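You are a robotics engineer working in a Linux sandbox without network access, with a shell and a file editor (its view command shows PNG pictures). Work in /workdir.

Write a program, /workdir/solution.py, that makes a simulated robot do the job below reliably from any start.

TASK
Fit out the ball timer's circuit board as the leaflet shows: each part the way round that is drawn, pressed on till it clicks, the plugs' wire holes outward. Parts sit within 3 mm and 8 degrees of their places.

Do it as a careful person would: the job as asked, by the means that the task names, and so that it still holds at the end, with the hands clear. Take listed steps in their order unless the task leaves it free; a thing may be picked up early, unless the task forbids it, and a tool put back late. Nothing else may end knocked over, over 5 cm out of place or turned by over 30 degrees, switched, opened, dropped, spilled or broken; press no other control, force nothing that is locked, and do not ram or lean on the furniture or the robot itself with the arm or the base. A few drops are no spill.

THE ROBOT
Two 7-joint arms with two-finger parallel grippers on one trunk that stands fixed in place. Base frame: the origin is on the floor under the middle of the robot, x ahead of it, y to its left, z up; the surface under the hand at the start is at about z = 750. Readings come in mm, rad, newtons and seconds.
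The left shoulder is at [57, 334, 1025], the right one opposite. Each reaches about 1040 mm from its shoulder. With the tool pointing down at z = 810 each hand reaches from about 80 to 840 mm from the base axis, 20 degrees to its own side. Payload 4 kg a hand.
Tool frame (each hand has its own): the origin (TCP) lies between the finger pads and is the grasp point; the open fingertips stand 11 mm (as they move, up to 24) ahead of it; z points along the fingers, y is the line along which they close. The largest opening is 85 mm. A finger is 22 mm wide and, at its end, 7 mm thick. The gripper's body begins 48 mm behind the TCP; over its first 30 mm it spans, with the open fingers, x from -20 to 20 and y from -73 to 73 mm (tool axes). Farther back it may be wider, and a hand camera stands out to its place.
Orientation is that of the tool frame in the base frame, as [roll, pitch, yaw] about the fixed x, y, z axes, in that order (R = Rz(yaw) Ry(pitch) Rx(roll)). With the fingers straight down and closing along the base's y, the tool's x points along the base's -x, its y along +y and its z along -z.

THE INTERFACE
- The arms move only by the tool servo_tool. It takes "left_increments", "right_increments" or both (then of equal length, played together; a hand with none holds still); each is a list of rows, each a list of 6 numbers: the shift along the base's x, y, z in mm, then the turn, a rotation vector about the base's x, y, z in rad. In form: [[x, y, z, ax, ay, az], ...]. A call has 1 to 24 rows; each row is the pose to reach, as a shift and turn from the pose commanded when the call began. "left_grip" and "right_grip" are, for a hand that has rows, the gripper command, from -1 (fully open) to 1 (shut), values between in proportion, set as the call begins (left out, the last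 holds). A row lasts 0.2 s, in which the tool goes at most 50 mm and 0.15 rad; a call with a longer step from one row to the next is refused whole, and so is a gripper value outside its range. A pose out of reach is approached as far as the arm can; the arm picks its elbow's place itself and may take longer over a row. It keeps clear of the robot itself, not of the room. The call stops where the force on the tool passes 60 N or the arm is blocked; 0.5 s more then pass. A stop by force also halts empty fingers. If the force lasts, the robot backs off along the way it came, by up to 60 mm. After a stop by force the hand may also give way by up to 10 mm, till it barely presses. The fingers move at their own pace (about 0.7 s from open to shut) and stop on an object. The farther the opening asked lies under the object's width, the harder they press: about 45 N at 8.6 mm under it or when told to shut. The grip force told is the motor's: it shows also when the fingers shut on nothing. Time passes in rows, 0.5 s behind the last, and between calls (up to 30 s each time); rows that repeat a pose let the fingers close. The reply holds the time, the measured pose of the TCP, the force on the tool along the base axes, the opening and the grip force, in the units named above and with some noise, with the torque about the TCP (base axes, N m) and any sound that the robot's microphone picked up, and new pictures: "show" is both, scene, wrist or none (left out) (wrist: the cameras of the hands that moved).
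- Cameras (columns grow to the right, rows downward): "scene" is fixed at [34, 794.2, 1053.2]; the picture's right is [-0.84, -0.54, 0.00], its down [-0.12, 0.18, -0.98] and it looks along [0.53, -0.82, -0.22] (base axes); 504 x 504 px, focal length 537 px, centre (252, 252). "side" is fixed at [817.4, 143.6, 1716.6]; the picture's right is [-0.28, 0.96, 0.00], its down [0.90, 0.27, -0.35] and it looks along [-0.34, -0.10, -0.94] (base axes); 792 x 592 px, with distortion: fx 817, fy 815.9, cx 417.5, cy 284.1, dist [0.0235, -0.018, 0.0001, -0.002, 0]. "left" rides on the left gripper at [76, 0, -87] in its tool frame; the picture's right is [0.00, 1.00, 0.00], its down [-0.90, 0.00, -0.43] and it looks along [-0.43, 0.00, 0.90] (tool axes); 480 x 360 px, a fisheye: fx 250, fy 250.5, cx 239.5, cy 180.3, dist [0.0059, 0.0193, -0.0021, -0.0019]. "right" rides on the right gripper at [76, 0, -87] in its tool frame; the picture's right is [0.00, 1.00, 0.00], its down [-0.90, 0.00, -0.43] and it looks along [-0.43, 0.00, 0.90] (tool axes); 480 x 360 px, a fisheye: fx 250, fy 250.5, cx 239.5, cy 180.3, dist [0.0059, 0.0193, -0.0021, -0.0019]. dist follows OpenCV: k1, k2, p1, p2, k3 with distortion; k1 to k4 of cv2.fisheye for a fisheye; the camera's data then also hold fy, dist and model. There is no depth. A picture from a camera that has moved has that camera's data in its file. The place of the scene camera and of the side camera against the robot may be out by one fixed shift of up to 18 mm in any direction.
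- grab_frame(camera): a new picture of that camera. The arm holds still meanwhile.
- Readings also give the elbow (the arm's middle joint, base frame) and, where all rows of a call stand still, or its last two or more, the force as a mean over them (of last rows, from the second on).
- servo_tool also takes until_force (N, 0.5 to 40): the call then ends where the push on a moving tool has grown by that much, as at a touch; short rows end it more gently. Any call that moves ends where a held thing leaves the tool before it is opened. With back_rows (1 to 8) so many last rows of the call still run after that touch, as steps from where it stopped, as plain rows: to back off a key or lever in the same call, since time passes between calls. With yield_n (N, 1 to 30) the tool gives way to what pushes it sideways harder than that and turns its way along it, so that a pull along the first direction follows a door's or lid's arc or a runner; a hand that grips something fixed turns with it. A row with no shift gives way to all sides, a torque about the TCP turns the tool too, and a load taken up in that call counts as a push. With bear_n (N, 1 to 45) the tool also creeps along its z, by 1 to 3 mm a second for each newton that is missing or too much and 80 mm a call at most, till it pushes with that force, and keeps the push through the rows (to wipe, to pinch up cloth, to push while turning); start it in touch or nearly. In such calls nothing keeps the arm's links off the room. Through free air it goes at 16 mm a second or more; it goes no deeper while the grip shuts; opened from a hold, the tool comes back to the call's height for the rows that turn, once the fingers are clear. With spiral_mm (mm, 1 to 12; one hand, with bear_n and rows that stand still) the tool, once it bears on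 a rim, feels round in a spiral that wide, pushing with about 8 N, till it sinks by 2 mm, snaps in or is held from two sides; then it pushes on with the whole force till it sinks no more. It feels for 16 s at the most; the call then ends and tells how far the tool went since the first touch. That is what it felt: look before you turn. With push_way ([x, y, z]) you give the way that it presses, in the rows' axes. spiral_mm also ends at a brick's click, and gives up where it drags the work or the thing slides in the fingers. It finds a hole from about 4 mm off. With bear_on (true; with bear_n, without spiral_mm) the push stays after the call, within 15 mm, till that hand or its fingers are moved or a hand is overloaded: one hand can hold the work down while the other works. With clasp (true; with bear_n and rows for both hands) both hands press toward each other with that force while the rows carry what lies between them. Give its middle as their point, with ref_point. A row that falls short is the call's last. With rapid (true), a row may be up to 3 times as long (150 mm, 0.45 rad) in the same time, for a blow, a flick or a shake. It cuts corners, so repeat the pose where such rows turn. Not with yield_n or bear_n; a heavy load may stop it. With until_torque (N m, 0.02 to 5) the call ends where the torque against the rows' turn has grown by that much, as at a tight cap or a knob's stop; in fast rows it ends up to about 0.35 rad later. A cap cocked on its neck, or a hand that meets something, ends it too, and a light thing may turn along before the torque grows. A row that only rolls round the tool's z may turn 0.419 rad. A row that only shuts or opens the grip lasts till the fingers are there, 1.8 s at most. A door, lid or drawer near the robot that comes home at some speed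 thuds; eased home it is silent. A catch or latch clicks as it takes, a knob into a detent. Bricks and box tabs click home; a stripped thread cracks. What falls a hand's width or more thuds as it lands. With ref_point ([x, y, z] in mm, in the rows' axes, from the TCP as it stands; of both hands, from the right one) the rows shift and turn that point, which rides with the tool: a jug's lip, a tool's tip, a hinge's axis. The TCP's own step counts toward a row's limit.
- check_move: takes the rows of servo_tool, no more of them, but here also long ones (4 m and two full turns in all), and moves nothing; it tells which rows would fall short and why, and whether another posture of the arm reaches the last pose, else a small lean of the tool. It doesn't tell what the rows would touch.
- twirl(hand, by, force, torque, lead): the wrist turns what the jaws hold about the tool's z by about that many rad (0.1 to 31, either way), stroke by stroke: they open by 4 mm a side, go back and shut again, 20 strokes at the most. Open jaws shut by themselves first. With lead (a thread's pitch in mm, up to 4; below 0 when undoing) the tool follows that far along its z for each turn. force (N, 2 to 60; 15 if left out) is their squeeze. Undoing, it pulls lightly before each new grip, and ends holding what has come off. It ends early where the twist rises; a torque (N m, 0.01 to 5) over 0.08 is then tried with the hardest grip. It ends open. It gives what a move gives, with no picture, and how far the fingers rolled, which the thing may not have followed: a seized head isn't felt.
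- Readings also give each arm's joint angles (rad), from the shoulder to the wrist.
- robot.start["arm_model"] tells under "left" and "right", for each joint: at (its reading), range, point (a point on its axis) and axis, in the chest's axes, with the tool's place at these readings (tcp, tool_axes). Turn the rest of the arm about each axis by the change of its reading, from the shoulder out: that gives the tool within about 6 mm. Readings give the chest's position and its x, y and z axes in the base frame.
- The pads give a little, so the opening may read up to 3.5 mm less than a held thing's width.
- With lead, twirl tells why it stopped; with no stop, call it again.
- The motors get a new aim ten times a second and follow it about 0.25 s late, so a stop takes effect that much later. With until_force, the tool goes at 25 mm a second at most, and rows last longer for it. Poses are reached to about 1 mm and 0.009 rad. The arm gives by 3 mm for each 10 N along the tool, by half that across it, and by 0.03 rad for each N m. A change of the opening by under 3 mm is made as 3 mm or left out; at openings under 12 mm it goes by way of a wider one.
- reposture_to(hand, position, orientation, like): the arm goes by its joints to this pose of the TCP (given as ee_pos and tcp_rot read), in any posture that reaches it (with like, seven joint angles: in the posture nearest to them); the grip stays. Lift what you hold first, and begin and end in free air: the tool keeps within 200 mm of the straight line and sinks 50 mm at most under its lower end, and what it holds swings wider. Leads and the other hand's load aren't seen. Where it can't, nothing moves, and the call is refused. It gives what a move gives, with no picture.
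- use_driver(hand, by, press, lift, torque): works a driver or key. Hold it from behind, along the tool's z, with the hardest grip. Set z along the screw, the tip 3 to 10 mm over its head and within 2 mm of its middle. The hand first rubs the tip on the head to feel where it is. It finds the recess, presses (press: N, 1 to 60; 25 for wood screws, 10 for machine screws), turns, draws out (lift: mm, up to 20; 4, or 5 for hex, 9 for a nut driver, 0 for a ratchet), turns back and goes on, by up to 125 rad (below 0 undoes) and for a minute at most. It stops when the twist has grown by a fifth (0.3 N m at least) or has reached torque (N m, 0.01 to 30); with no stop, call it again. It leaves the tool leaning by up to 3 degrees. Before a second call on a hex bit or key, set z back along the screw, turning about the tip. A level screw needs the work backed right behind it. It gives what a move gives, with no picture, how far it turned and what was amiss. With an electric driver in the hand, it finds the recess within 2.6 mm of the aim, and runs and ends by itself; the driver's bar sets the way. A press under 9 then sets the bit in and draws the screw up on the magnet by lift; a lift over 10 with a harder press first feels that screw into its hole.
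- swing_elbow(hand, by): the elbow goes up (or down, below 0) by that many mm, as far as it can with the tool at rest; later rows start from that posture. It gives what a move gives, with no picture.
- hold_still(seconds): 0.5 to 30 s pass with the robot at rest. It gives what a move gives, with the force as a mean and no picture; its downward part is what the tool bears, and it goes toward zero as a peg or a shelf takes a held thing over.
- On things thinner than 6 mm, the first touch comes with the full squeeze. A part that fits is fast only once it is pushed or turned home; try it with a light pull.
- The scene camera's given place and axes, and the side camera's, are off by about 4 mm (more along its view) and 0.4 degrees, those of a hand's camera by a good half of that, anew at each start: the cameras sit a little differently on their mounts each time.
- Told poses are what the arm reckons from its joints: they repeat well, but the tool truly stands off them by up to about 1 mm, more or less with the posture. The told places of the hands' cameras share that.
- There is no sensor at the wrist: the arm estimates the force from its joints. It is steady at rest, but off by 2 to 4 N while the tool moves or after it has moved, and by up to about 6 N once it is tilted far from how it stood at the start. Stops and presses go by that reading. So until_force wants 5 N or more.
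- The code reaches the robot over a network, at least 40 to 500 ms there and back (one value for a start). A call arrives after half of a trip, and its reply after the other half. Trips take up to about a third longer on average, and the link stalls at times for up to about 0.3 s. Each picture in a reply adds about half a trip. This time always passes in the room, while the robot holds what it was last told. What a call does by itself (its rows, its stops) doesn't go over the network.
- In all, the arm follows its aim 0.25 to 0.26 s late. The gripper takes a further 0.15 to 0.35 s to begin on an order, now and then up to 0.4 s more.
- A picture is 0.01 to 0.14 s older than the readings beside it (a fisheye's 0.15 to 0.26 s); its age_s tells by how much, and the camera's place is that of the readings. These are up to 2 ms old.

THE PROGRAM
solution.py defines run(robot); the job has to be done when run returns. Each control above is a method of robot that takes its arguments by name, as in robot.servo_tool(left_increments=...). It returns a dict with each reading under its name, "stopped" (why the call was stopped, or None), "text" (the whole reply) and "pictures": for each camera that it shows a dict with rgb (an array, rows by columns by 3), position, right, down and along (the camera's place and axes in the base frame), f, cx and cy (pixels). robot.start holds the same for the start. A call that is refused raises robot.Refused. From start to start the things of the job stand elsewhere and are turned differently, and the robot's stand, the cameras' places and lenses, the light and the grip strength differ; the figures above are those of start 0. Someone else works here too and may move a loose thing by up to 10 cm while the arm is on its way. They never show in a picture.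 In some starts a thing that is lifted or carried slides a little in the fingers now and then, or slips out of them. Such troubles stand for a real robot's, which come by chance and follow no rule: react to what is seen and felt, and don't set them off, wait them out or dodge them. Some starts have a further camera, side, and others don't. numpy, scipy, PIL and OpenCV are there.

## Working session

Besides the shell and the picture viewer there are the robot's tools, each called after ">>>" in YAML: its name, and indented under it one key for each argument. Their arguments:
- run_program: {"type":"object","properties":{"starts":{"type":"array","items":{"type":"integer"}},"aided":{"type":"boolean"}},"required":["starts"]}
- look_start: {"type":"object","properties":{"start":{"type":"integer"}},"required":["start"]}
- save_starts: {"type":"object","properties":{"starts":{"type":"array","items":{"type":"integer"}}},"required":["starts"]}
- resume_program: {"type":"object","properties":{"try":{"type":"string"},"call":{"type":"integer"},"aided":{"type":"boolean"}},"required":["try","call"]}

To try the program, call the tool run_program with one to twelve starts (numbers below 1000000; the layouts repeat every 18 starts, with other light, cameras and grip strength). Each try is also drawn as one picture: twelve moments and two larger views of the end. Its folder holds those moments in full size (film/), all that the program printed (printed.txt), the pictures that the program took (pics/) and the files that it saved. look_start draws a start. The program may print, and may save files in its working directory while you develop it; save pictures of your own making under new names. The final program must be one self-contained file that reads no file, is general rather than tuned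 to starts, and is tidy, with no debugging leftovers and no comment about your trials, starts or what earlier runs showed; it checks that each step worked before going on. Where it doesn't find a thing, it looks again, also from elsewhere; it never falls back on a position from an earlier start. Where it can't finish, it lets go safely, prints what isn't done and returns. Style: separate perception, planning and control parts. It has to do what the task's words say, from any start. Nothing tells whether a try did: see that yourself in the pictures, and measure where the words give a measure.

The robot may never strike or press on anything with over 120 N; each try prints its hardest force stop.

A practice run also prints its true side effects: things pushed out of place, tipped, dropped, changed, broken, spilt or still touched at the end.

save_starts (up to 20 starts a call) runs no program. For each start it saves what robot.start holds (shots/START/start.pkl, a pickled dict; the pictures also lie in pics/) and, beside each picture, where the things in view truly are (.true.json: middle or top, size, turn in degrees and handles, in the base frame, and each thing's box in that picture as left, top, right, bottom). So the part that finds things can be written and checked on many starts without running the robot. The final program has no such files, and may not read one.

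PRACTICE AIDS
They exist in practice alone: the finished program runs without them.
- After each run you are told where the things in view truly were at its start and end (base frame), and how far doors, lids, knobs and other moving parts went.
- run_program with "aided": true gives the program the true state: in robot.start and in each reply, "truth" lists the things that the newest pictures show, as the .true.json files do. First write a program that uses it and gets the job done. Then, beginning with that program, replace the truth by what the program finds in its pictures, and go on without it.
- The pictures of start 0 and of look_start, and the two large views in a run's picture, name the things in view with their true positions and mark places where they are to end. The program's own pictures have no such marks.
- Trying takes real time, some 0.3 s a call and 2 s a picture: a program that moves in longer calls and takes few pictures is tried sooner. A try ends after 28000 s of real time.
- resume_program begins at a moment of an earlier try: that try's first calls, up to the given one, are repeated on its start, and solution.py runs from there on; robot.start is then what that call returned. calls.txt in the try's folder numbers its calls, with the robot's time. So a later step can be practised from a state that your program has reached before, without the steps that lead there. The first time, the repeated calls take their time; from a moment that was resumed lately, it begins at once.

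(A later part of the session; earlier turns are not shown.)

```bash
cd /workdir/dev; cat camera.py outline.py match.py
```

```text
def ramp(value, low, high):
    return np.clip((value - low) / (high - low), 0, 1)


def sample(image, pixels, method=cv2.INTER_LINEAR):
    return cv2.remap(image, pixels.astype(np.float32), None, method)


class View:
    """One picture of a hand camera, with the camera's pose in the base frame."""

    def __init__(self, picture, tool, gap):
        self.told = Pose(np.array([picture["right"], picture["down"], picture["along"]]).T, np.array(picture["position"]))
        self.camera, self.tool, self.gap = self.told, tool, gap
        self.rgb = np.asarray(picture["rgb"], np.float32)
        self.focal = np.array([picture["f"], picture.get("fy", picture["f"])])
        self.centre = np.array([picture["cx"], picture["cy"]])
        self.dist = picture["dist"]
        self.clear = self.beside_hand()
        self.grey = np.median(self.rgb[self.clear > 0]) * np.array([0.92, 1.0, 1.07], np.float32)

    def correct(self, shift):
        """Takes the camera to sit off its told place by a shift along its own axes."""
        self.camera = self.told.shifted(self.told.R @ shift)
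        self.clear = self.beside_hand()
        return self

    def project(self, points):
        q = (points - self.camera.p) @ self.camera.R
        radius = np.maximum(np.hypot(q[..., 0], q[..., 1]), 1e-9)
        theta = np.arctan2(radius, q[..., 2])
        k, t2 = self.dist, np.minimum(theta * theta, 2.5)
        bent = theta * (1 + t2 * (k[0] + t2 * (k[1] + t2 * (k[2] + t2 * k[3]))))
        return self.centre + self.focal * q[..., :2] * (bent / radius)[..., None]

    def beside_hand(self):
        """1 where the picture shows the room, 0 where the gripper or the lens's rim hides it."""
        clear = np.zeros(self.rgb.shape[:2], np.float32)
        cv2.circle(clear, tuple(self.centre.astype(int).tolist()), 275, 1, -1)
        clear[:2], clear[:, :2], clear[:, -2:] = 0, 0, 0
        for piece in hand_pieces(self.gap):
            outline = cv2.convexHull(np.round(self.project(self.tool.apply(piece))).astype(np.int32))
            cv2.fillConvexPoly(clear, outline, 0)
        return cv2.erode(clear, np.ones((3, 3)))

    def sees(self, points):
        return sample(self.clear, self.project(np.atleast_2d(points))[None])[0] > 0.99

    def balance(self, points):
        """Takes the colour at these points of the mat as the picture's measure of light."""
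        seen = self.sees(points)
        if seen.sum() > 20:
            self.grey = np.median(sample(self.rgb, self.project(points[seen])[None])[0], axis=0)


HUES = {"blue": (142, 28), "green": (218, 24), "yellow": (273, 11), "orange": (300, 14), "red": (355, 24)}


def colour_maps(rgb, grey):
    """How well each pixel fits each colour, from 0 to 1, and the picture as brightness and two tints."""
    light = np.log(np.maximum(rgb, 0) / grey + 0.1)
    level = light.max(axis=-1)
    a, b = light[..., 0] - light[..., 1] - 0.08, light[..., 2] - light[..., 1] + 0.07
    strength, hue = np.hypot(a, b), np.degrees(np.arctan2(b, a))
    maps = {name: ramp(strength, 0.15, 0.3) * ramp(np.abs((hue - middle + 180) % 360 - 180), 1.4 * width, 0.8 * width)
            for name, (middle, width) in HUES.items()}
    maps["metal"] = np.maximum(ramp(strength, 0.1, 0.055), ramp(rgb.min(axis=-1), 235, 250))
    maps["white"] = maps["metal"] * ramp(level, -0.4, 0.1)
    maps["black"] = np.maximum(maps["metal"] * ramp(level, 0.05, -0.25), ramp(level, -0.7, -1.1))
    maps["glass"] = (maps["metal"] + maps["black"]) / 2
    maps["dark"] = np.maximum(maps["black"], 0.2 + 0.6 * ramp(level, -0.1, -0.6))
    maps["pale"] = np.maximum(maps["white"], 0.2 + 0.6 * ramp(light.min(axis=-1), 0.05, 0.35))
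    return maps, np.dstack([light.mean(axis=-1), 1.2 * a, 1.2 * b])


def edge_maps(image, blur):
    """The strength of the edges, and their direction as the cosine and sine of twice its angle."""
    smooth = cv2.GaussianBlur(image, (0, 0), blur)
    dx, dy = (cv2.Sobel(smooth, -1, *order, scale=1 / 8) for order in ((1, 0), (0, 1)))
    cosine, sine = (dx * dx - dy * dy).sum(axis=-1), 2 * (dx * dy).sum(axis=-1)
    square = np.sqrt(cosine * cosine + sine * sine) + 1e-9
    return np.sqrt(square), cosine / square, sine / square


ACROSS = np.arange(-8, 9) / 4
LINE = (1 - (ACROSS / 0.8) ** 2) * np.exp(-(ACROSS / 0.8) ** 2 / 2)
LINE = (LINE - LINE.mean()) / 3
STEP = -ACROSS * np.exp(-ACROSS ** 2 / 2) / 3.5


def dashes(corners, spacing, closed=True):
    """Points along a polygon's sides, each with the side's direction."""
    found = []
    for a, b in zip(corners, np.roll(corners, -1, axis=0) if closed else corners[1:]):
        count = max(int(np.linalg.norm(b - a) / spacing), 1)
        found += [np.r_[a + (b - a) * (k + 1) / (count + 1), unit(b - a)] for k in range(count)]
    return np.array(found)


def nudged(pose, by):
    return pose @ Pose(spin(by[3:]), by[:3])


def trace(view, image, points, tangents, kernel, reach):
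    """For points of an outline: their pixels, the way across, and how far off and how clearly the picture shows it."""
    at = view.project(points)
    across = unit((view.project(points + 0.1 * tangents) - at)[:, ::-1] * [-1, 1])
    steps = np.arange(-6 * reach - 16, 6 * reach + 17) / 4
    profiles = sample(image, at[:, None] + steps[:, None] * across[:, None], cv2.INTER_CUBIC)
    response = np.lib.stride_tricks.sliding_window_view(profiles, len(kernel), axis=1) @ kernel
    steps = steps[8:-8]
    shifts = lattice(*[np.arange(-reach, reach + 0.5)] * 2, [0])[:, :2]
    offsets = shifts @ across.T
    votes = np.clip(response, 0, 0.3)[np.arange(len(at)), np.round((offsets - steps[0]) * 4).astype(int)].sum(axis=1)
    response[np.abs(steps - offsets[votes.argmax()][:, None]) > 2] = 0
    return at, across, steps[response.argmax(axis=1)], response.max(axis=1)


def fit_outline(pose, outline, pictures, kernel, spread, reach):
    """Shifts and turns a pose, about as far as `spread` allows, till the outline lies on lines or steps.

    `pictures` holds (view, image, which points to use). Also gives the share of points that agree."""
    total, share = np.zeros(6), 0.0
    for width in (reach, 3, 2, 1):
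        slopes, offsets, found = [], [], []
        for view, image, used in pictures:
            points, tangents = outline[used, :3], outline[used, 3:]
            at, across, offset, strength = trace(view, image, pose.apply(points), tangents @ pose.R.T, kernel, width)
            moved = [view.project(nudged(pose, by).apply(points)) - at for by in 1e-4 * np.eye(6)]
            slopes.append((np.array(moved) * across).sum(axis=-1).T * 1e4 * spread)
            offsets.append(offset)
            found.append(strength > 0.08)
        slopes, offsets, found = np.vstack(slopes), np.hstack(offsets), np.hstack(found)
        weights = found * 1.0
        for _ in range(5):
            step = np.linalg.solve(slopes.T * weights @ slopes + np.eye(6), slopes.T * weights @ offsets - total)
            misses = offsets - slopes @ step
            weights = found / (1 + (misses / 0.5) ** 2)
        pose, total, share = nudged(pose, step * spread), total + step, np.mean(found & (np.abs(misses) < 1))
    return pose, share


PAD_EDGES = [([11, 6.4, -4], [11, 6.4, -8], 0.7), ([10.3, 1.5, -0.5], [10.3, 6, -0.5], 0.4),
             ([-6, 0, 1.7], [6, 0, 1.7], 1.0), ([-10.6, 0, -30], [-10.6, 0, -5], 1.5)]


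def find_mount(view):
    """The shift of a camera from its told place that puts the open fingers where they show against the mat."""
    tip = np.array([0, view.gap / 2, tip_reach(view.gap)])
    one = np.vstack([dashes(tip + [a, b], spacing, closed=False) for a, b, spacing in PAD_EDGES])
    outline = np.vstack([one, one * [1, -1, 1, -1, 1, -1]])
    tool = view.told.inverse() @ view.tool
    outline = np.c_[tool.apply(outline[:, :3]), outline[:, 3:] @ tool.R.T]
    pictures = [(view, view.rgb.mean(axis=-1) / 100, slice(None))]
    spread = np.array([3, 3, 4, 0.001, 0.001, 0.001])
    fits = [fit_outline(view.told @ Pose(np.eye(3), Z * depth), outline, pictures, STEP, spread, 12)
            for depth in range(-6, 7, 2)]
    fitted, share = max(fits, key=lambda fit: fit[1])
    return (fitted.inverse() @ view.told).p, share


class Mount:
    """Where a hand camera truly sits, as learnt from the pictures that show the open fingers clearly."""

    def __init__(self):
        self.fits = []

    def learn(self, view):
        if view.gap > OPEN - 1:
            self.fits.append(find_mount(view))

    @property
    def clear_fits(self):
        return [shift for shift, share in self.fits if share > 0.93]

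    @property
    def shift(self):
        passable = [shift for shift, share in sorted(self.fits, key=lambda fit: -fit[1])[:3] if share > 0.7]
        return np.median(self.clear_fits if len(self.clear_fits) > 2 else passable or [0 * Z], axis=0)


SOCKET_LINES = np.vstack([dashes(raised(socket.outline + [socket.x, socket.y], 0), 2.5) for socket in SOCKETS])


def fit_board(board, views, spread, reach):
    """The board's pose by the white lines round its sockets, and the share of these that were seen."""
    pictures = []
    for view in views:
        points = board.apply(SOCKET_LINES[:, :3])
        toward = (view.camera.p - points) @ board.R
        outward = np.cross(SOCKET_LINES[:, 3:], Z)
        used = view.sees(points) & ((toward * outward).sum(axis=1) > -0.35 * toward[:, 2])
        if used.sum() > 25:
            pictures.append((view, view.rgb[..., 0] / view.grey[0], used))
    return fit_outline(board, SOCKET_LINES, pictures, LINE, spread, reach) if pictures else (board, 0.0)


class Patch:
    """The piece of a picture round a point, resampled square to the line of sight, to match a part's shape against."""

    EDGE_WORTH, MARK_WORTH, COLOUR_BAR, EDGE_BAR = 1.6, 80.0, 0.4, 0.35

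    def __init__(self, view, middle, kind, search):
        self.view, self.middle, self.kind = view, middle, kind
        self.distance = np.linalg.norm(middle - view.camera.p)
        ahead = (middle - view.camera.p) / self.distance
        right = unit(cross(view.camera.R[:, 1], ahead))
        self.axes = np.array([right, cross(ahead, right), ahead])
        self.pitch = max(0.8 * self.distance / view.focal[0], kind.radius / 45)
        self.inner, self.outer = int((1.05 * kind.radius) / self.pitch) + 4, int(search / self.pitch) + 2
        steps = np.arange(-self.inner - self.outer, self.inner + self.outer + 1) * self.pitch
        pixels = view.project(middle + steps[:, None, None] * self.axes[1] + steps[:, None] * self.axes[0])
        self.rgb = sample(view.rgb, pixels, cv2.INTER_CUBIC)
        maps, self.tones = colour_maps(self.rgb, view.grey)
        strength, cosine, sine = edge_maps(self.tones, 0.8)
        sharp = strength / (cv2.GaussianBlur(strength, (0, 0), 3.5) + 0.02)
        self.colours = sorted({colour for _, colour, _ in kind.faces})
        self.known = [k for k, colour in enumerate(self.colours) if colour in maps]
        layers = [(maps[self.colours[k]] - self.COLOUR_BAR) * self.pitch ** 2 for k in self.known]
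        layers += [layer * self.EDGE_WORTH * self.pitch for layer in (sharp * cosine, sharp * sine, -self.EDGE_BAR + 0 * sine)]
        self.clear = cv2.erode(sample(view.clear, pixels), np.ones((3, 3)))
        self.layers = [(layer * self.clear).astype(np.float32) for layer in layers]
        self.corners = np.vstack([corners for corners, _, _ in kind.faces])
        self.ends = np.cumsum([0] + [len(corners) for corners, _, _ in kind.faces])
        self.normals = unit(np.array([cross(c[1] - c[0], c[2] - c[1]) for c, _, _ in kind.faces]))
        self.stacking = np.array([layer for _, _, layer in kind.faces])
        self.paint = np.array([[colour == other for other in self.colours] for _, colour, _ in kind.faces], np.float32)
        self.matt = np.array([0.25 if colour == "mirror" else 1.0 for _, colour, _ in kind.faces])[:, None]

    def pixels(self, offsets):
        local = offsets @ self.axes.T
        return local[..., :2] * self.distance / (self.distance + local[..., 2:]) / self.pitch

    def sketch(self, rot):
        """The colours and edges that the part would show in an orientation."""
        eye = rot.T @ (self.view.camera.p - self.middle)
        facing = np.flatnonzero(((eye - self.corners[self.ends[:-1]]) * self.normals).sum(axis=1) > 0)
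        order = facing[np.argsort(self.stacking[facing] * np.sign(eye[2]), kind="stable")]
        size = 2 * self.inner + 1
        corners = np.round(((self.pixels(self.corners @ rot.T) + self.inner) * 3 + 1) * 16).astype(np.int32)
        index = np.zeros((3 * size, 3 * size), np.uint8)
        for k in order.tolist():
            cv2.fillConvexPoly(index, corners[self.ends[k]:self.ends[k + 1]], k + 1, shift=4)
        looks = np.zeros((256, 1, len(self.colours) + 4), np.float32)
        looks[1:len(self.paint) + 1, 0] = np.c_[self.paint, 0.7 * self.normals, np.ones(len(self.paint))] * self.matt
        drawn = cv2.resize(looks[index, 0], (size, size), interpolation=cv2.INTER_AREA)
        strength, cosine, sine = edge_maps(drawn, 0.7)
        strength *= 0.65
        return [drawn[..., k] for k in self.known] + [strength * cosine, strength * sine, strength]

    def scores(self, rot, shifts):
        """How well the picture shows the part in an orientation at each shift, and what a clear match would score."""
        sketch = self.sketch(rot)
        fit = sum(cv2.matchTemplate(layer, np.ascontiguousarray(drawn), cv2.TM_CCORR) for layer, drawn in zip(self.layers, sketch))
        area = sum(drawn.sum() for drawn in sketch[:-3]) * self.pitch ** 2
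        full = (1 - self.COLOUR_BAR) * area + (1.5 - self.EDGE_BAR) * self.EDGE_WORTH * self.pitch * sketch[-1].sum()
        return sample(fit, (self.pixels(shifts) + self.outer)[None], cv2.INTER_CUBIC)[0], full

    def marks(self, pose):
        """How much the sides that face the camera speak for a pose by their print, screws and holes."""
        evidence = 0.0
        for marking in self.kind.markings:
            points = pose.apply(marking.points)
            facing = unit(self.view.camera.p - points.mean(axis=0)) @ pose.R @ marking.normal
            pixels = (self.pixels(points - self.middle) + self.inner + self.outer)[None]
            if facing > 0.2 and sample(self.clear, pixels).min() > 0.5:
                tones = sample(self.tones, pixels)[0]
                odd = np.linalg.norm(tones - np.median(tones[marking.marked < 0.1], axis=0), axis=1)
                spread = np.cov(odd, marking.marked)
                likeness = max(spread[0, 1], 0) ** 2 / (spread[0, 0] * spread[1, 1] + 1e-9)
                evidence += facing * (likeness * ramp(spread[0, 1] / spread[1, 1], 0, marking.contrast) - 0.12)
        return self.MARK_WORTH * evidence


@dataclass(frozen=True)
class Match:
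    """A pose with its score per picture, and that score's share of what a clear match would get."""

    score: float
    share: float = field(compare=False)
    pose: Pose = field(compare=False)

    def __lt__(self, other):
        return self.score < other.score


def best_place(patches, rot, places):
    """The best of some places for a part in an orientation."""
    results = [patch.scores(rot, places - patch.middle) for patch in patches]
    total = sum(scores for scores, _ in results)
    best = total.argmax()
    return Match(total[best] / len(patches), total[best] / sum(full for _, full in results), Pose(rot, places[best]))


def grid(middle, reach, pitch, axes=(X, Y)):
    steps = np.arange(-int(reach / pitch), int(reach / pitch) + 1) * pitch
    return middle + np.stack(np.meshgrid(*[steps] * len(axes)), axis=-1).reshape(-1, len(axes)) @ np.array(axes)


def yaws(kind, rest, pitch):
    """The turns about the vertical that look different for a part lying this way."""
    upright = abs(rest[2, 2]) > 0.99
    return np.arange(0, 2 * np.pi / (kind.ways if upright else 1) - 1e-6, 1 if upright and kind.round else pitch)


def polish(patches, rot, places, axes, degrees):
    """Turns a part about the axes, in ever finer steps, as long as its match gets better."""
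    best = best_place(patches, rot, places)
    for angle, axis, sign in itertools.product(np.radians(degrees), axes, (1, -1)):
        for _ in range(4):
            trial = best_place(patches, turn(axis, sign * angle) @ best.pose.R, places)
            if not best < trial:
                break
            best = trial
    return best


def resting_matches(patches, floors, reach, pitch, rests):
    """Each way of lying on one of the floors that matches better than the turns next to it, the best first."""
    kind, middle, peaks = patches[0].kind, patches[0].middle, []
    for rest in rests:
        places = np.vstack([grid(np.r_[middle[:2], floor + kind.drop(rest)], reach, 0.5 + reach // 16 * 0.3) for floor in floors])
        ring = [best_place(patches, turn(Z, yaw) @ rest, places) for yaw in yaws(kind, rest, pitch)]
        peaks += [match for k, match in enumerate(ring) if not match < max(ring[k - 1], ring[(k + 1) % len(ring)])]
    return sorted(peaks, reverse=True)


def alike(kind, a, b):
    """Whether two orientations of a part call for the same handling."""
    if kind.round or kind.ways > 1:
        return angle_between(a[:, 2], b[:, 2]) < 0.5
    return np.linalg.norm(rotvec(a @ b.T)) < 0.5


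def identify(kind, views, guess, floors, favour=12.0):
    """A part's pose from close pictures, and by how much it beats every other way of lying; upright gets a favour."""
    patches = [Patch(view, guess, kind, 12) for view in views]
    rated = []
    peaks = resting_matches(patches, floors, 8, np.radians(12), kind.rests)
    for peak in [peak for peak in peaks[:26] if peak.score > peaks[0].score - 90]:
        match = polish(patches, peak.pose.R, grid(peak.pose.p, 1, 0.25, (X, Y, Z)), [Z], (4, 2))
        evidence = sum(patch.marks(match.pose) for patch in patches) / np.sqrt(len(patches))
        rated.append((match.score + evidence + favour * (match.pose.R[2, 2] > 0.9), match))
    top, best = max(rated)
    margin = top - max([rating for rating, match in rated if not alike(kind, match.pose.R, best.pose.R)], default=-np.inf)
    leaning = polish(patches, best.pose.R, grid(best.pose.p, 5, 0.5, (X, Y, Z)), [*best.pose.R.T], (8, 4, 2))
    if leaning.score > best.score + max(0.2 * abs(best.score), 40):
        best = leaning
    return Part(kind, best.pose, best.share, margin)


def follow_up(kind, view, pose, axis, directions, reach):
    """Matches a part near a known pose in one picture, free to turn about an axis and shift in two directions."""
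    patch = Patch(view, pose.p, kind, reach + 3)
    turning = not (kind.round and abs(axis @ pose.R[:, 2]) > 0.95)
    return polish([patch], pose.R, grid(pose.p, reach, 0.25, directions), [axis], (4, 2, 1) if turning else ())
```

```bash
cd /workdir/dev; cat bench.py plan.py
```

```text
@dataclass(eq=False)
class Block:
    """A box, or a cylinder about its z."""

    pose: Pose
    half: np.ndarray
    round: bool = False

    def distance(self, points):
        local = np.abs((points - self.pose.p) @ self.pose.R)
        if self.round:
            local[..., 0], local[..., 1] = np.hypot(local[..., 0], local[..., 1]), 0
        beyond = local - self.half
        return np.linalg.norm(np.maximum(beyond, 0), axis=-1) + np.minimum(beyond.max(axis=-1), 0)


def block_of(part, margin=0.0):
    return Block(part.pose, part.kind.size / 2 + margin, part.kind.round)


class Bench:
    """What is known of the work place: the board on its mat, the loose parts and the sockets that are filled."""

    PARTS_AREA = (-480, 480), (-188, 80)

    def __init__(self, board):
        self.board, self.loose, self.filled = board, [], []

    def seat(self, socket):
        """The pose of a part that is home in its socket."""
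        return self.board @ Pose(UPRIGHT, np.array([socket.x, socket.y, SEAT_HEIGHT + socket.kind.size[2] / 2]))

    def slab(self, x, y, top, size, rot=UPRIGHT):
        return Block(self.board @ Pose(rot, np.array([x, y, top]) - rot[:, 2] * size[2] / 2), np.array(size) / 2)

    @property
    def mat(self):
        return self.slab(0, MAT_OFFSET, -PCB_OVER_MAT, (*MAT_SIZE, 100))

    @property
    def base(self):
        return self.slab(0, 0, 0, (*BASE_SIZE, 100))

    @property
    def table(self):
        return self.slab(0, MAT_OFFSET - MAT_SIZE[1] / 2 - 12 + 400, -PCB_OVER_MAT - MAT_OVER_TABLE, (2000, 800, 100))

    def grounds(self):
        return [self.table, self.mat, self.base]

    def floors(self, point, reach):
        """The heights of the surfaces that lie bare within some reach of a point."""
        ring = np.c_[point[:2] + circle(reach), np.full(20, self.table.pose.p[2] + 25)]
        tops = [np.where(block.distance(ring) < 0, block.pose.p[2] + block.half[2], 0) for block in self.grounds()]
        return [top for top in np.unique(np.max(tops, axis=0)) if top > 0] or [tops[0].max() or self.board.p[2] - 24]

    def wanted(self, kind):
        return sum(socket.kind is kind and socket not in self.filled for socket in SOCKETS)

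    def candidates(self, kind):
        return sorted((part for part in self.loose if part.kind is kind), key=lambda part: -part.quality)

    def likely_parts(self):
        """The loose parts that are taken for real: the clear finds, and the best of each kind that is still wanted."""
        return [part for kind in KINDS for rank, part in enumerate(self.candidates(kind))
                if rank < self.wanted(kind) or part.quality > 0.45]

    def update(self, views, xs, ys):
        """Replaces what is known of the loose parts in an area by what these pictures show."""
        def hidden(part):
            return not any(view.sees(part.pose.p + raised(circle(8, corners=6), 0)).all() for view in views)

        found = find_parts(self, views, [kind for kind in KINDS if self.wanted(kind)], xs, ys)
        kept = [part for part in self.loose if hidden(part) or not self.within(part.pose.p, xs, ys, -4)]
        self.loose = found + [part for part in kept if all(block_of(new).distance(part.pose.p) > 4 for new in found)]

    def within(self, point, xs, ys, margin=0.0):
        x, y, _ = self.board.inverse().apply(point)
        return xs[0] - margin < x < xs[1] + margin and ys[0] - margin < y < ys[1] + margin

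    def area_round(self, point, reach):
        x, y, _ = self.board.inverse().apply(point)
        return np.clip([x - reach, x + reach], *self.PARTS_AREA[0]), np.clip([y - reach, y + reach], *self.PARTS_AREA[1])

    def obstacles(self, but=None):
        """The blocks that a hand has to keep off, with the leaflet and what stands behind the mat as one slope."""
        slope = self.slab(0, 83 + 200, -24 + 300, (2000, 722, 300), turn(X, np.arctan(1.5)))
        clutter = self.slab(0, 125 + 200, 100, (2000, 400, 200))
        pins = [self.slab(socket.x, socket.y, PIN_HEIGHT, (*(0.6 * socket.kind.size[:2]), PIN_HEIGHT)) for socket in SOCKETS]
        seated = [block_of(Part(socket.kind, self.seat(socket))) for socket in self.filled]
        loose = [block_of(part, 1.5) for part in self.likely_parts() if part is not but]
        return [slope, clutter] + pins + seated + loose

    def mat_points(self):
        points = self.mat.pose.apply(lattice(np.linspace(-330, 330, 45), np.linspace(-118, 118, 18), [50]))
        return points[self.base.distance(points) > 15]


def clearance(points, blocks):
    return min((block.distance(points).min() for block in blocks), default=np.inf)


def plan_view(views, plane, xs, ys, pitch):
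    """The colours on a plane, each place taken from the nearest picture that shows it, with the places."""
    columns, rows = np.meshgrid(np.arange(*xs, pitch), np.arange(*ys, pitch))
    points = plane.apply(np.dstack([columns, rows, 0 * rows]))
    light, nearest = np.ones(points.shape, np.float32), np.full(rows.shape, np.inf)
    for view in views:
        pixels, distance = view.project(points), np.linalg.norm(points - view.camera.p, axis=-1)
        better = (sample(view.clear, pixels) > 0.99) & (distance < nearest)
        light[better], nearest[better] = (sample(view.rgb, pixels) / view.grey)[better], distance[better]
    return light, points, np.isfinite(nearest)


def find_board(view, height):
    """The board in a picture, as the green oblong whose white lines fit best, with the share of these that fit."""
    plane = Pose(UPRIGHT, np.r_[view.camera.p[:2], height])
    light, points, _ = plan_view([view], plane, (-400, 500), (-500, 500), 2.0)
    green = (light[..., 1] > 1.25 * light[..., 0]) & (light[..., 1] > 1.1 * light[..., 2])
    green = cv2.morphologyEx(green.astype(np.uint8), cv2.MORPH_CLOSE, np.ones((5, 5)))
    green = cv2.morphologyEx(green, cv2.MORPH_OPEN, np.ones((3, 3)))
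    fits = [(plane, 0.0)]
    for contour in cv2.findContours(green, cv2.RETR_EXTERNAL, cv2.CHAIN_APPROX_NONE)[0]:
        corners = cv2.boxPoints(cv2.minAreaRect(points[contour[:, 0, 1], contour[:, 0, 0], :2].astype(np.float32)))
        sides = sorted([corners[1] - corners[0], corners[2] - corners[1]], key=np.linalg.norm, reverse=True)
        if np.abs(np.linalg.norm(sides, axis=1) / PCB_SIZE - 1).max() < 0.25:
            for yaw in np.arctan2(*sides[0][::-1]) + np.array([0, np.pi]):
                guess = Pose(turn(Z, yaw), np.r_[corners.mean(axis=0), height])
                fits.append(fit_board(guess, [view], np.array([5, 5, 8, 0.001, 0.001, 0.03]), 8))
    return max(fits, key=lambda fit: fit[1])


def spots(image, points):
    """Where a map stands out over a part's size against every side, the clearest first."""
    smooth = cv2.GaussianBlur(image, (0, 0), 3.5)
    contrast = smooth - cv2.morphologyEx(smooth, cv2.MORPH_OPEN, cv2.getStructuringElement(cv2.MORPH_ELLIPSE, (31, 31)))
    ridges = [cv2.morphologyEx(smooth, cv2.MORPH_OPEN, np.ones(shape)) for shape in ((1, 61), (61, 1))]
    contrast = cv2.GaussianBlur(np.minimum(contrast, smooth - np.maximum(*ridges)), (0, 0), 2)
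    peaks = (contrast >= cv2.dilate(contrast, np.ones((15, 15)))) & (contrast > 0.3)
    return points[peaks][np.argsort(-contrast[peaks])]


def match_spot(bench, views, kind, spot):
    """The best way for a part to lie at a spot of its colour, by the two nearest pictures."""
    seeing = [view for view in views if view.sees(spot + raised(circle(8, corners=6), 0)).all()]
    seeing.sort(key=lambda view: np.linalg.norm(view.camera.p - spot))
    if not seeing:
        return None
    reach = kind.radius if kind.radius > 20 else 8
    patches = [Patch(view, spot, kind, reach + 6) for view in seeing[:2]]
    peaks = resting_matches(patches[:1], bench.floors(spot, 15), reach, 3.5 / kind.radius, kind.rests[:3])
    return max(polish(patches, peak.pose.R, grid(peak.pose.p, 3, 1, (X, Y, Z)), [Z], [3]) for peak in peaks[:3])


def find_parts(bench, views, kinds, xs, ys):
    """The loose parts of these kinds in an area of the bench; where two would overlap, the better match counts."""
    light, points, _ = plan_view(views, bench.board.shifted(-Z * 8), np.add(xs, (-30, 30)), np.add(ys, (-30, 30)), 1.0)
    maps, _ = colour_maps(light, 1.0)
    beside_board = (bench.base.distance(points) > 4).astype(np.float32)
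    found = []
    for kind in kinds:
        showing = np.max([maps[colour] for colour in kind.colours], axis=0) * beside_board
        for spot in [spot for spot in spots(showing, points) if bench.within(spot, xs, ys, 6)][:7]:
            match = match_spot(bench, views, kind, spot)
            if match and match.share > 0.1 and bench.within(match.pose.p, xs, ys):
                found.append((match, kind))
    parts = []
    for match, kind in sorted(found, key=lambda entry: entry[0], reverse=True):
        part = Part(kind, match.pose, match.share)
        if all(block_of(other).distance(part.pose.p) > 4 for other in parts):
            parts.append(part)
    return parts
HOVER, CARRY = 35.0, 80.0
LEANS = np.radians([-45, -40, -30, -20, -10, 0, 10, 20, 30, 40, 45, 50, 58])


@dataclass(frozen=True, eq=False)
class Grip:
    """Where the tool holds a part, in the part's frame."""

    pose: Pose
    width: float
    cost: float


@dataclass(frozen=True, eq=False)
class Transfer:
    """One pick and place: the part's pose before and after, and how it is held."""

    arm: ArmModel
    grip: Grip
    opening: float
    source: Pose
    target: Pose
    cost: float
    seats: bool = False


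def underside(kind, rot):
    """The direction, in the part's frame, of the side that it lies on."""
    down = -rot[2]
    nearest = np.argmax(np.abs(down))
    return down if kind.round and nearest != 2 else np.eye(3)[nearest] * np.sign(down[nearest])


def level(down, axis):
    """The orientation that has these two of a part's directions pointing down and along x."""
    return np.array([axis, cross(-down, axis), -down])


def symmetric_turns(kind):
    return [Pose(turn(Z, 2 * np.pi * k / kind.ways), 0 * Z) for k in range(kind.ways)]


def pad_cover(kind, tool, width):
    """The share of the part's gripping faces that lies well inside the pads."""
    x, _, z = tool.inverse().apply(kind.core).T
    beyond = np.c_[np.abs(x) - PAD_HALF, z - tip_reach(width)] + 4
    inside = 4 - np.linalg.norm(np.maximum(beyond, 0), axis=1) - np.minimum(beyond.max(axis=1), 0)
    return ramp(inside, -0.5, 2.5).mean()


def grips(kind, closings, downs, margins):
    """The grips along these closing axes that stay by a margin over each of these undersides, the best first."""
    found = []
    for closing, lean in itertools.product(closings, LEANS):
        along = turn(closing, lean) @ downs[0]
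        rot = np.array([cross(closing, along), closing, along]).T
        leans = [np.arctan2(-rot[:, 0] @ down, along @ down) for down in downs]
        if not all(LEANS[0] - 0.02 < value < LEANS[-1] + 0.02 for value in leans):
            continue
        span = kind.hull @ closing
        width, middle = round(np.ptp(span), 1), closing * (span.max() + span.min()) / 2
        awkward = 0.5 * np.abs(leans).max() ** 1.5 + 1.0 * (kind.round and abs(closing[2]) > 0.5)
        for offset in (-9, -6, -3, 0, 3, 6, 9):
            fingers = finger_points(width) @ rot.T + offset * rot[:, 0]
            depth = min(((kind.hull @ down).max() - margin - (fingers @ down).max()) / (along @ down)
                        for down, margin in zip(downs, margins))
            tool = Pose(rot, middle + offset * rot[:, 0] + depth * along)
            cover = pad_cover(kind, tool, width)
            if cover > 0.15:
                found.append(Grip(tool, width, awkward - 1.2 * np.log(cover) + 0.01 * abs(offset)))
    return sorted(found, key=lambda grip: grip.cost)


class Handling:
    """Plans a part's next move on its way to a socket, within the arms' reach and clear of everything else."""

    def __init__(self, bench, arms, busy, part, socket):
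        self.bench, self.arms, self.busy, self.kind, self.socket = bench, arms, busy, part.kind, socket
        self.pose, self.grounds, self.blocks = part.pose, bench.grounds(), bench.obstacles(but=part)
        self.spots = self.free_spots([block_of(other) for other in bench.likely_parts() if other is not part])

    def next_transfer(self):
        direct = self.onward(self.pose)
        if direct and direct.cost < (1.3 if direct.seats else 2.6):
            return direct
        detour = self.detour()
        return detour if detour and (not direct or detour.cost + 0.3 < direct.cost) else direct

    def onward(self, pose):
        tilt = angle_between(pose.R[:, 2], Z)
        return self.to_socket(pose) if tilt < 0.1 else self.flip(pose) if tilt > np.pi / 4 else None

    def to_socket(self, pose):
        targets = [(0.0, self.bench.seat(self.socket) @ same) for same in symmetric_turns(self.kind)]
        plan = self.transfer(pose, self.closings(-Z), -Z, targets)
        return plan and replace(plan, seats=True)

    def flip(self, pose):
        """Turns a part on its side upright, or one that is upside down on to its side; it falls the last bit."""
        down, best = underside(self.kind, pose.R), None
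        for landing in [-Z] if abs(down[2]) < 0.9 else self.closings(down):
            axis = unit(cross(down, landing))
            tipping = np.arctan2(abs(cross(axis, landing)) @ self.kind.size, abs(landing) @ self.kind.size)
            for short, fall in itertools.product(tipping * np.array([0.4, 0.2, 0]), (5, 2.5, 0)):
                leaning = turn(axis, -short) @ landing
                targets = [(cost + 1.5 * short + 0.12 * fall, place.shifted(Z * fall))
                           for cost, place in self.on_mat(level(leaning, axis))]
                limit = best.cost if best else np.inf
                best = self.transfer(pose, [axis, -axis], leaning, targets, (1, 1 - fall), limit) or best
        return best

    def detour(self):
        """Sets the part down on the mat, the same side up, where and how it can best be taken on from."""
        down = underside(self.kind, self.pose.R)
        closings, targets = self.closings(down), []
        for cost, place in self.on_mat(level(down, closings[0])):
            if abs(down[2]) < 0.9:
                cost += 0.5 * angle_between(place.R[:, 2], -X)
            elif self.kind.ways == 1:
                cost += 0.2 * angle_between(place.R[:, 0], self.bench.board.R[:, 0])
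            else:
                cost += 0.5 * angle_between(place.R @ closings[0], X)
            targets.append((cost, place))
        targets.sort(key=lambda target: target[0])
        followed = ((cost, place, self.onward(place)) for cost, place in targets[:40])
        useful = ((0.3 * cost + plan.cost, place) for cost, place, plan in followed if plan)
        return self.transfer(self.pose, closings, down, list(itertools.islice(useful, 6)))

    def way_back(self, transfer):
        """Where a part that is held for its socket can be set down instead."""
        places = sorted(self.on_mat(transfer.target.R), key=lambda place: place[0])
        places = [(cost + 0.2 * angle_between(pose.R[:, 0], transfer.target.R[:, 0]), pose) for cost, pose in places]
        return self.stance(transfer.arm, transfer.grip, sorted(places, key=lambda place: place[0]), [9], np.inf)[1] or transfer.source

    def closings(self, down):
        """The part's directions that the fingers can close along while it lies on a side."""
        if abs(down[2]) == 1:
            return [Y] if self.kind.ways > 1 else [X, Y, -X, -Y]
        across = unit(cross(down, Z))
        return [across, -across, cross(down, across), -cross(down, across)]

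    def free_spots(self, others):
        """Places on the mat with room round them, each with a cost by its distance from the socket."""
        places = self.bench.board.apply(lattice(np.arange(-270, 271, 15), np.arange(-135, 30, 15), [-PCB_OVER_MAT]))
        room = np.min([block.distance(places + 5 * Z) for block in others + [self.bench.base]], axis=0) - self.kind.radius
        front = self.bench.seat(self.socket).p - 130 * self.bench.board.R[:, 1]
        costs = 0.02 * np.maximum(45 - room, 0) + 0.002 * np.linalg.norm(places - front, axis=1)
        chosen = []
        for k in np.argsort(costs):
            if room[k] > 15 and len(chosen) < 6 and all(np.linalg.norm(places[k] - spot) > 55 for _, spot in chosen):
                chosen.append((costs[k], places[k]))
        return chosen

    def on_mat(self, rot):
        """The (cost, pose) places on the mat for the part in an orientation, turned any way about the vertical."""
        return [(cost, Pose(turn(Z, yaw) @ rot, spot + Z * self.kind.drop(rot)))
                for cost, spot in self.spots for yaw in np.radians(np.arange(0, 360, 30))]

    def transfer(self, pose, closings, landing, targets, margins=(2, 2), limit=np.inf):
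        """The cheapest way to bring the part, to land with that side down, to one of some (cost, pose) places."""
        if not targets:
            return None
        down, best = underside(self.kind, pose.R), None
        sources = [(0.0, pose @ same) for same in symmetric_turns(self.kind)[:None if abs(down[2]) == 1 else 1]]
        targets = sorted(targets, key=lambda target: target[0])
        for grip, arm in itertools.product(grips(self.kind, closings, [down, landing], margins), self.arms):
            cost = grip.cost + 0.15 * (arm is not self.busy)
            taking, source, opening = self.stance(arm, grip, sources, (16, 12, 8), limit - cost - targets[0][0])
            if source:
                leaving, target, _ = self.stance(arm, grip, targets, [7], limit - cost - taking)
                if target:
                    limit = cost + taking + leaving
                    best = Transfer(arm, grip, opening, source, target, limit)
        return best

    def stance(self, arm, grip, places, spares, limit):
        """The cheapest of some (cost, pose) places for the part in a grip, as (cost, pose, opening)."""
        best = (limit, None, None)
        for cost, pose in places:
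            if cost >= best[0]:
                break
            tool = pose @ grip.pose
            cost += strain(arm, tool)
            for spare in spares if cost < best[0] else ():
                total = cost + self.crowding(tool, grip.width + spare) + 0.04 * (spares[0] - spare)
                if total < best[0]:
                    best = (total, pose, grip.width + spare)
        return best

    def crowding(self, tool, gap):
        """What it costs that the hand comes near things; infinite where it would touch them."""
        fingers, body = tool.apply(finger_points(gap)), tool.apply(body_points(gap))
        if clearance(fingers, self.grounds) < 0.5:
            return np.inf
        near = [block for block in self.blocks if block.distance(tool.p) < 260]
        free = min(clearance(fingers, near), clearance(body, near + self.grounds) - 3)
        return np.inf if free < 0.5 else 0.12 * max(5 - free, 0)


def strain(arm, tool):
    """What it costs an arm to work at a pose and above it; infinite where it can't."""
    room = np.inf
    for rise in (0, CARRY):
        room = min(room, arm.solve(tool.shifted(Z * rise))[1])
        if room < 0.1:
            return np.inf
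    return 0.8 * max(0.5 - room, 0)


def camera_at(place, degrees):
    """The tool pose, leaning away from the robot, that has its camera at a place."""
    rot = aimed(0, np.radians(degrees))
    return Pose(rot, place - rot @ CAMERA)


def viewpoint(bench, arm, joints, target, direction, distance=165.0):
    """A tool pose near the present posture whose camera sees the target from that direction, or None."""
    blocks, options = bench.grounds() + bench.obstacles(), []
    for heading, lean in itertools.product(np.radians(np.arange(0, 360, 30)), np.radians(np.arange(-30, 61, 15))):
        rot = aimed(heading, lean)
        x, y, z = -direction @ rot
        if z > 0 and -0.5 < x / z < 0.1 and abs(y / z) < 0.65:
            tool = Pose(rot, target + distance * direction - rot @ CAMERA)
            wanted, room = arm.solve(tool)
            if room > 0.1:
                options.append((0.2 * np.abs(wanted - joints).max() - min(room, 0.5) - 2 * SIGHT @ [x, y, z], tool))
    for _, tool in sorted(options, key=lambda option: option[0]):
        if clearance(tool.apply(hand_points(OPEN)), blocks) > 12:
            return tool
    return None


def route(arm, joints, here, goal, gap, height, blocks):
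    """Poses that cross over to above the goal, at this height or as much higher as keeps them clear, and the last posture."""
    points, best = hand_points(round(gap)), None
    for top in height + np.arange(0, 181, 30):
        start, end = (pose.shifted(Z * max(0, top - pose.p[2])) for pose in (here, goal))
        wanted, _ = arm.solve(end)
        if wanted is None:
            break
        count = 2 + int(max(np.linalg.norm(end.p - start.p) / 45, np.linalg.norm(wanted - joints) / 0.11))
        steps = np.linspace(0, 1, count + 1)[1:-1]
        path = [Pose(arm.forward(joints + (wanted - joints) * k).R, start.p + (end.p - start.p) * k) for k in steps]
        best = [start, *path, end], wanted
        if clearance(np.vstack([pose.apply(points) for pose in path]), blocks) > 15:
            break
    return best
```

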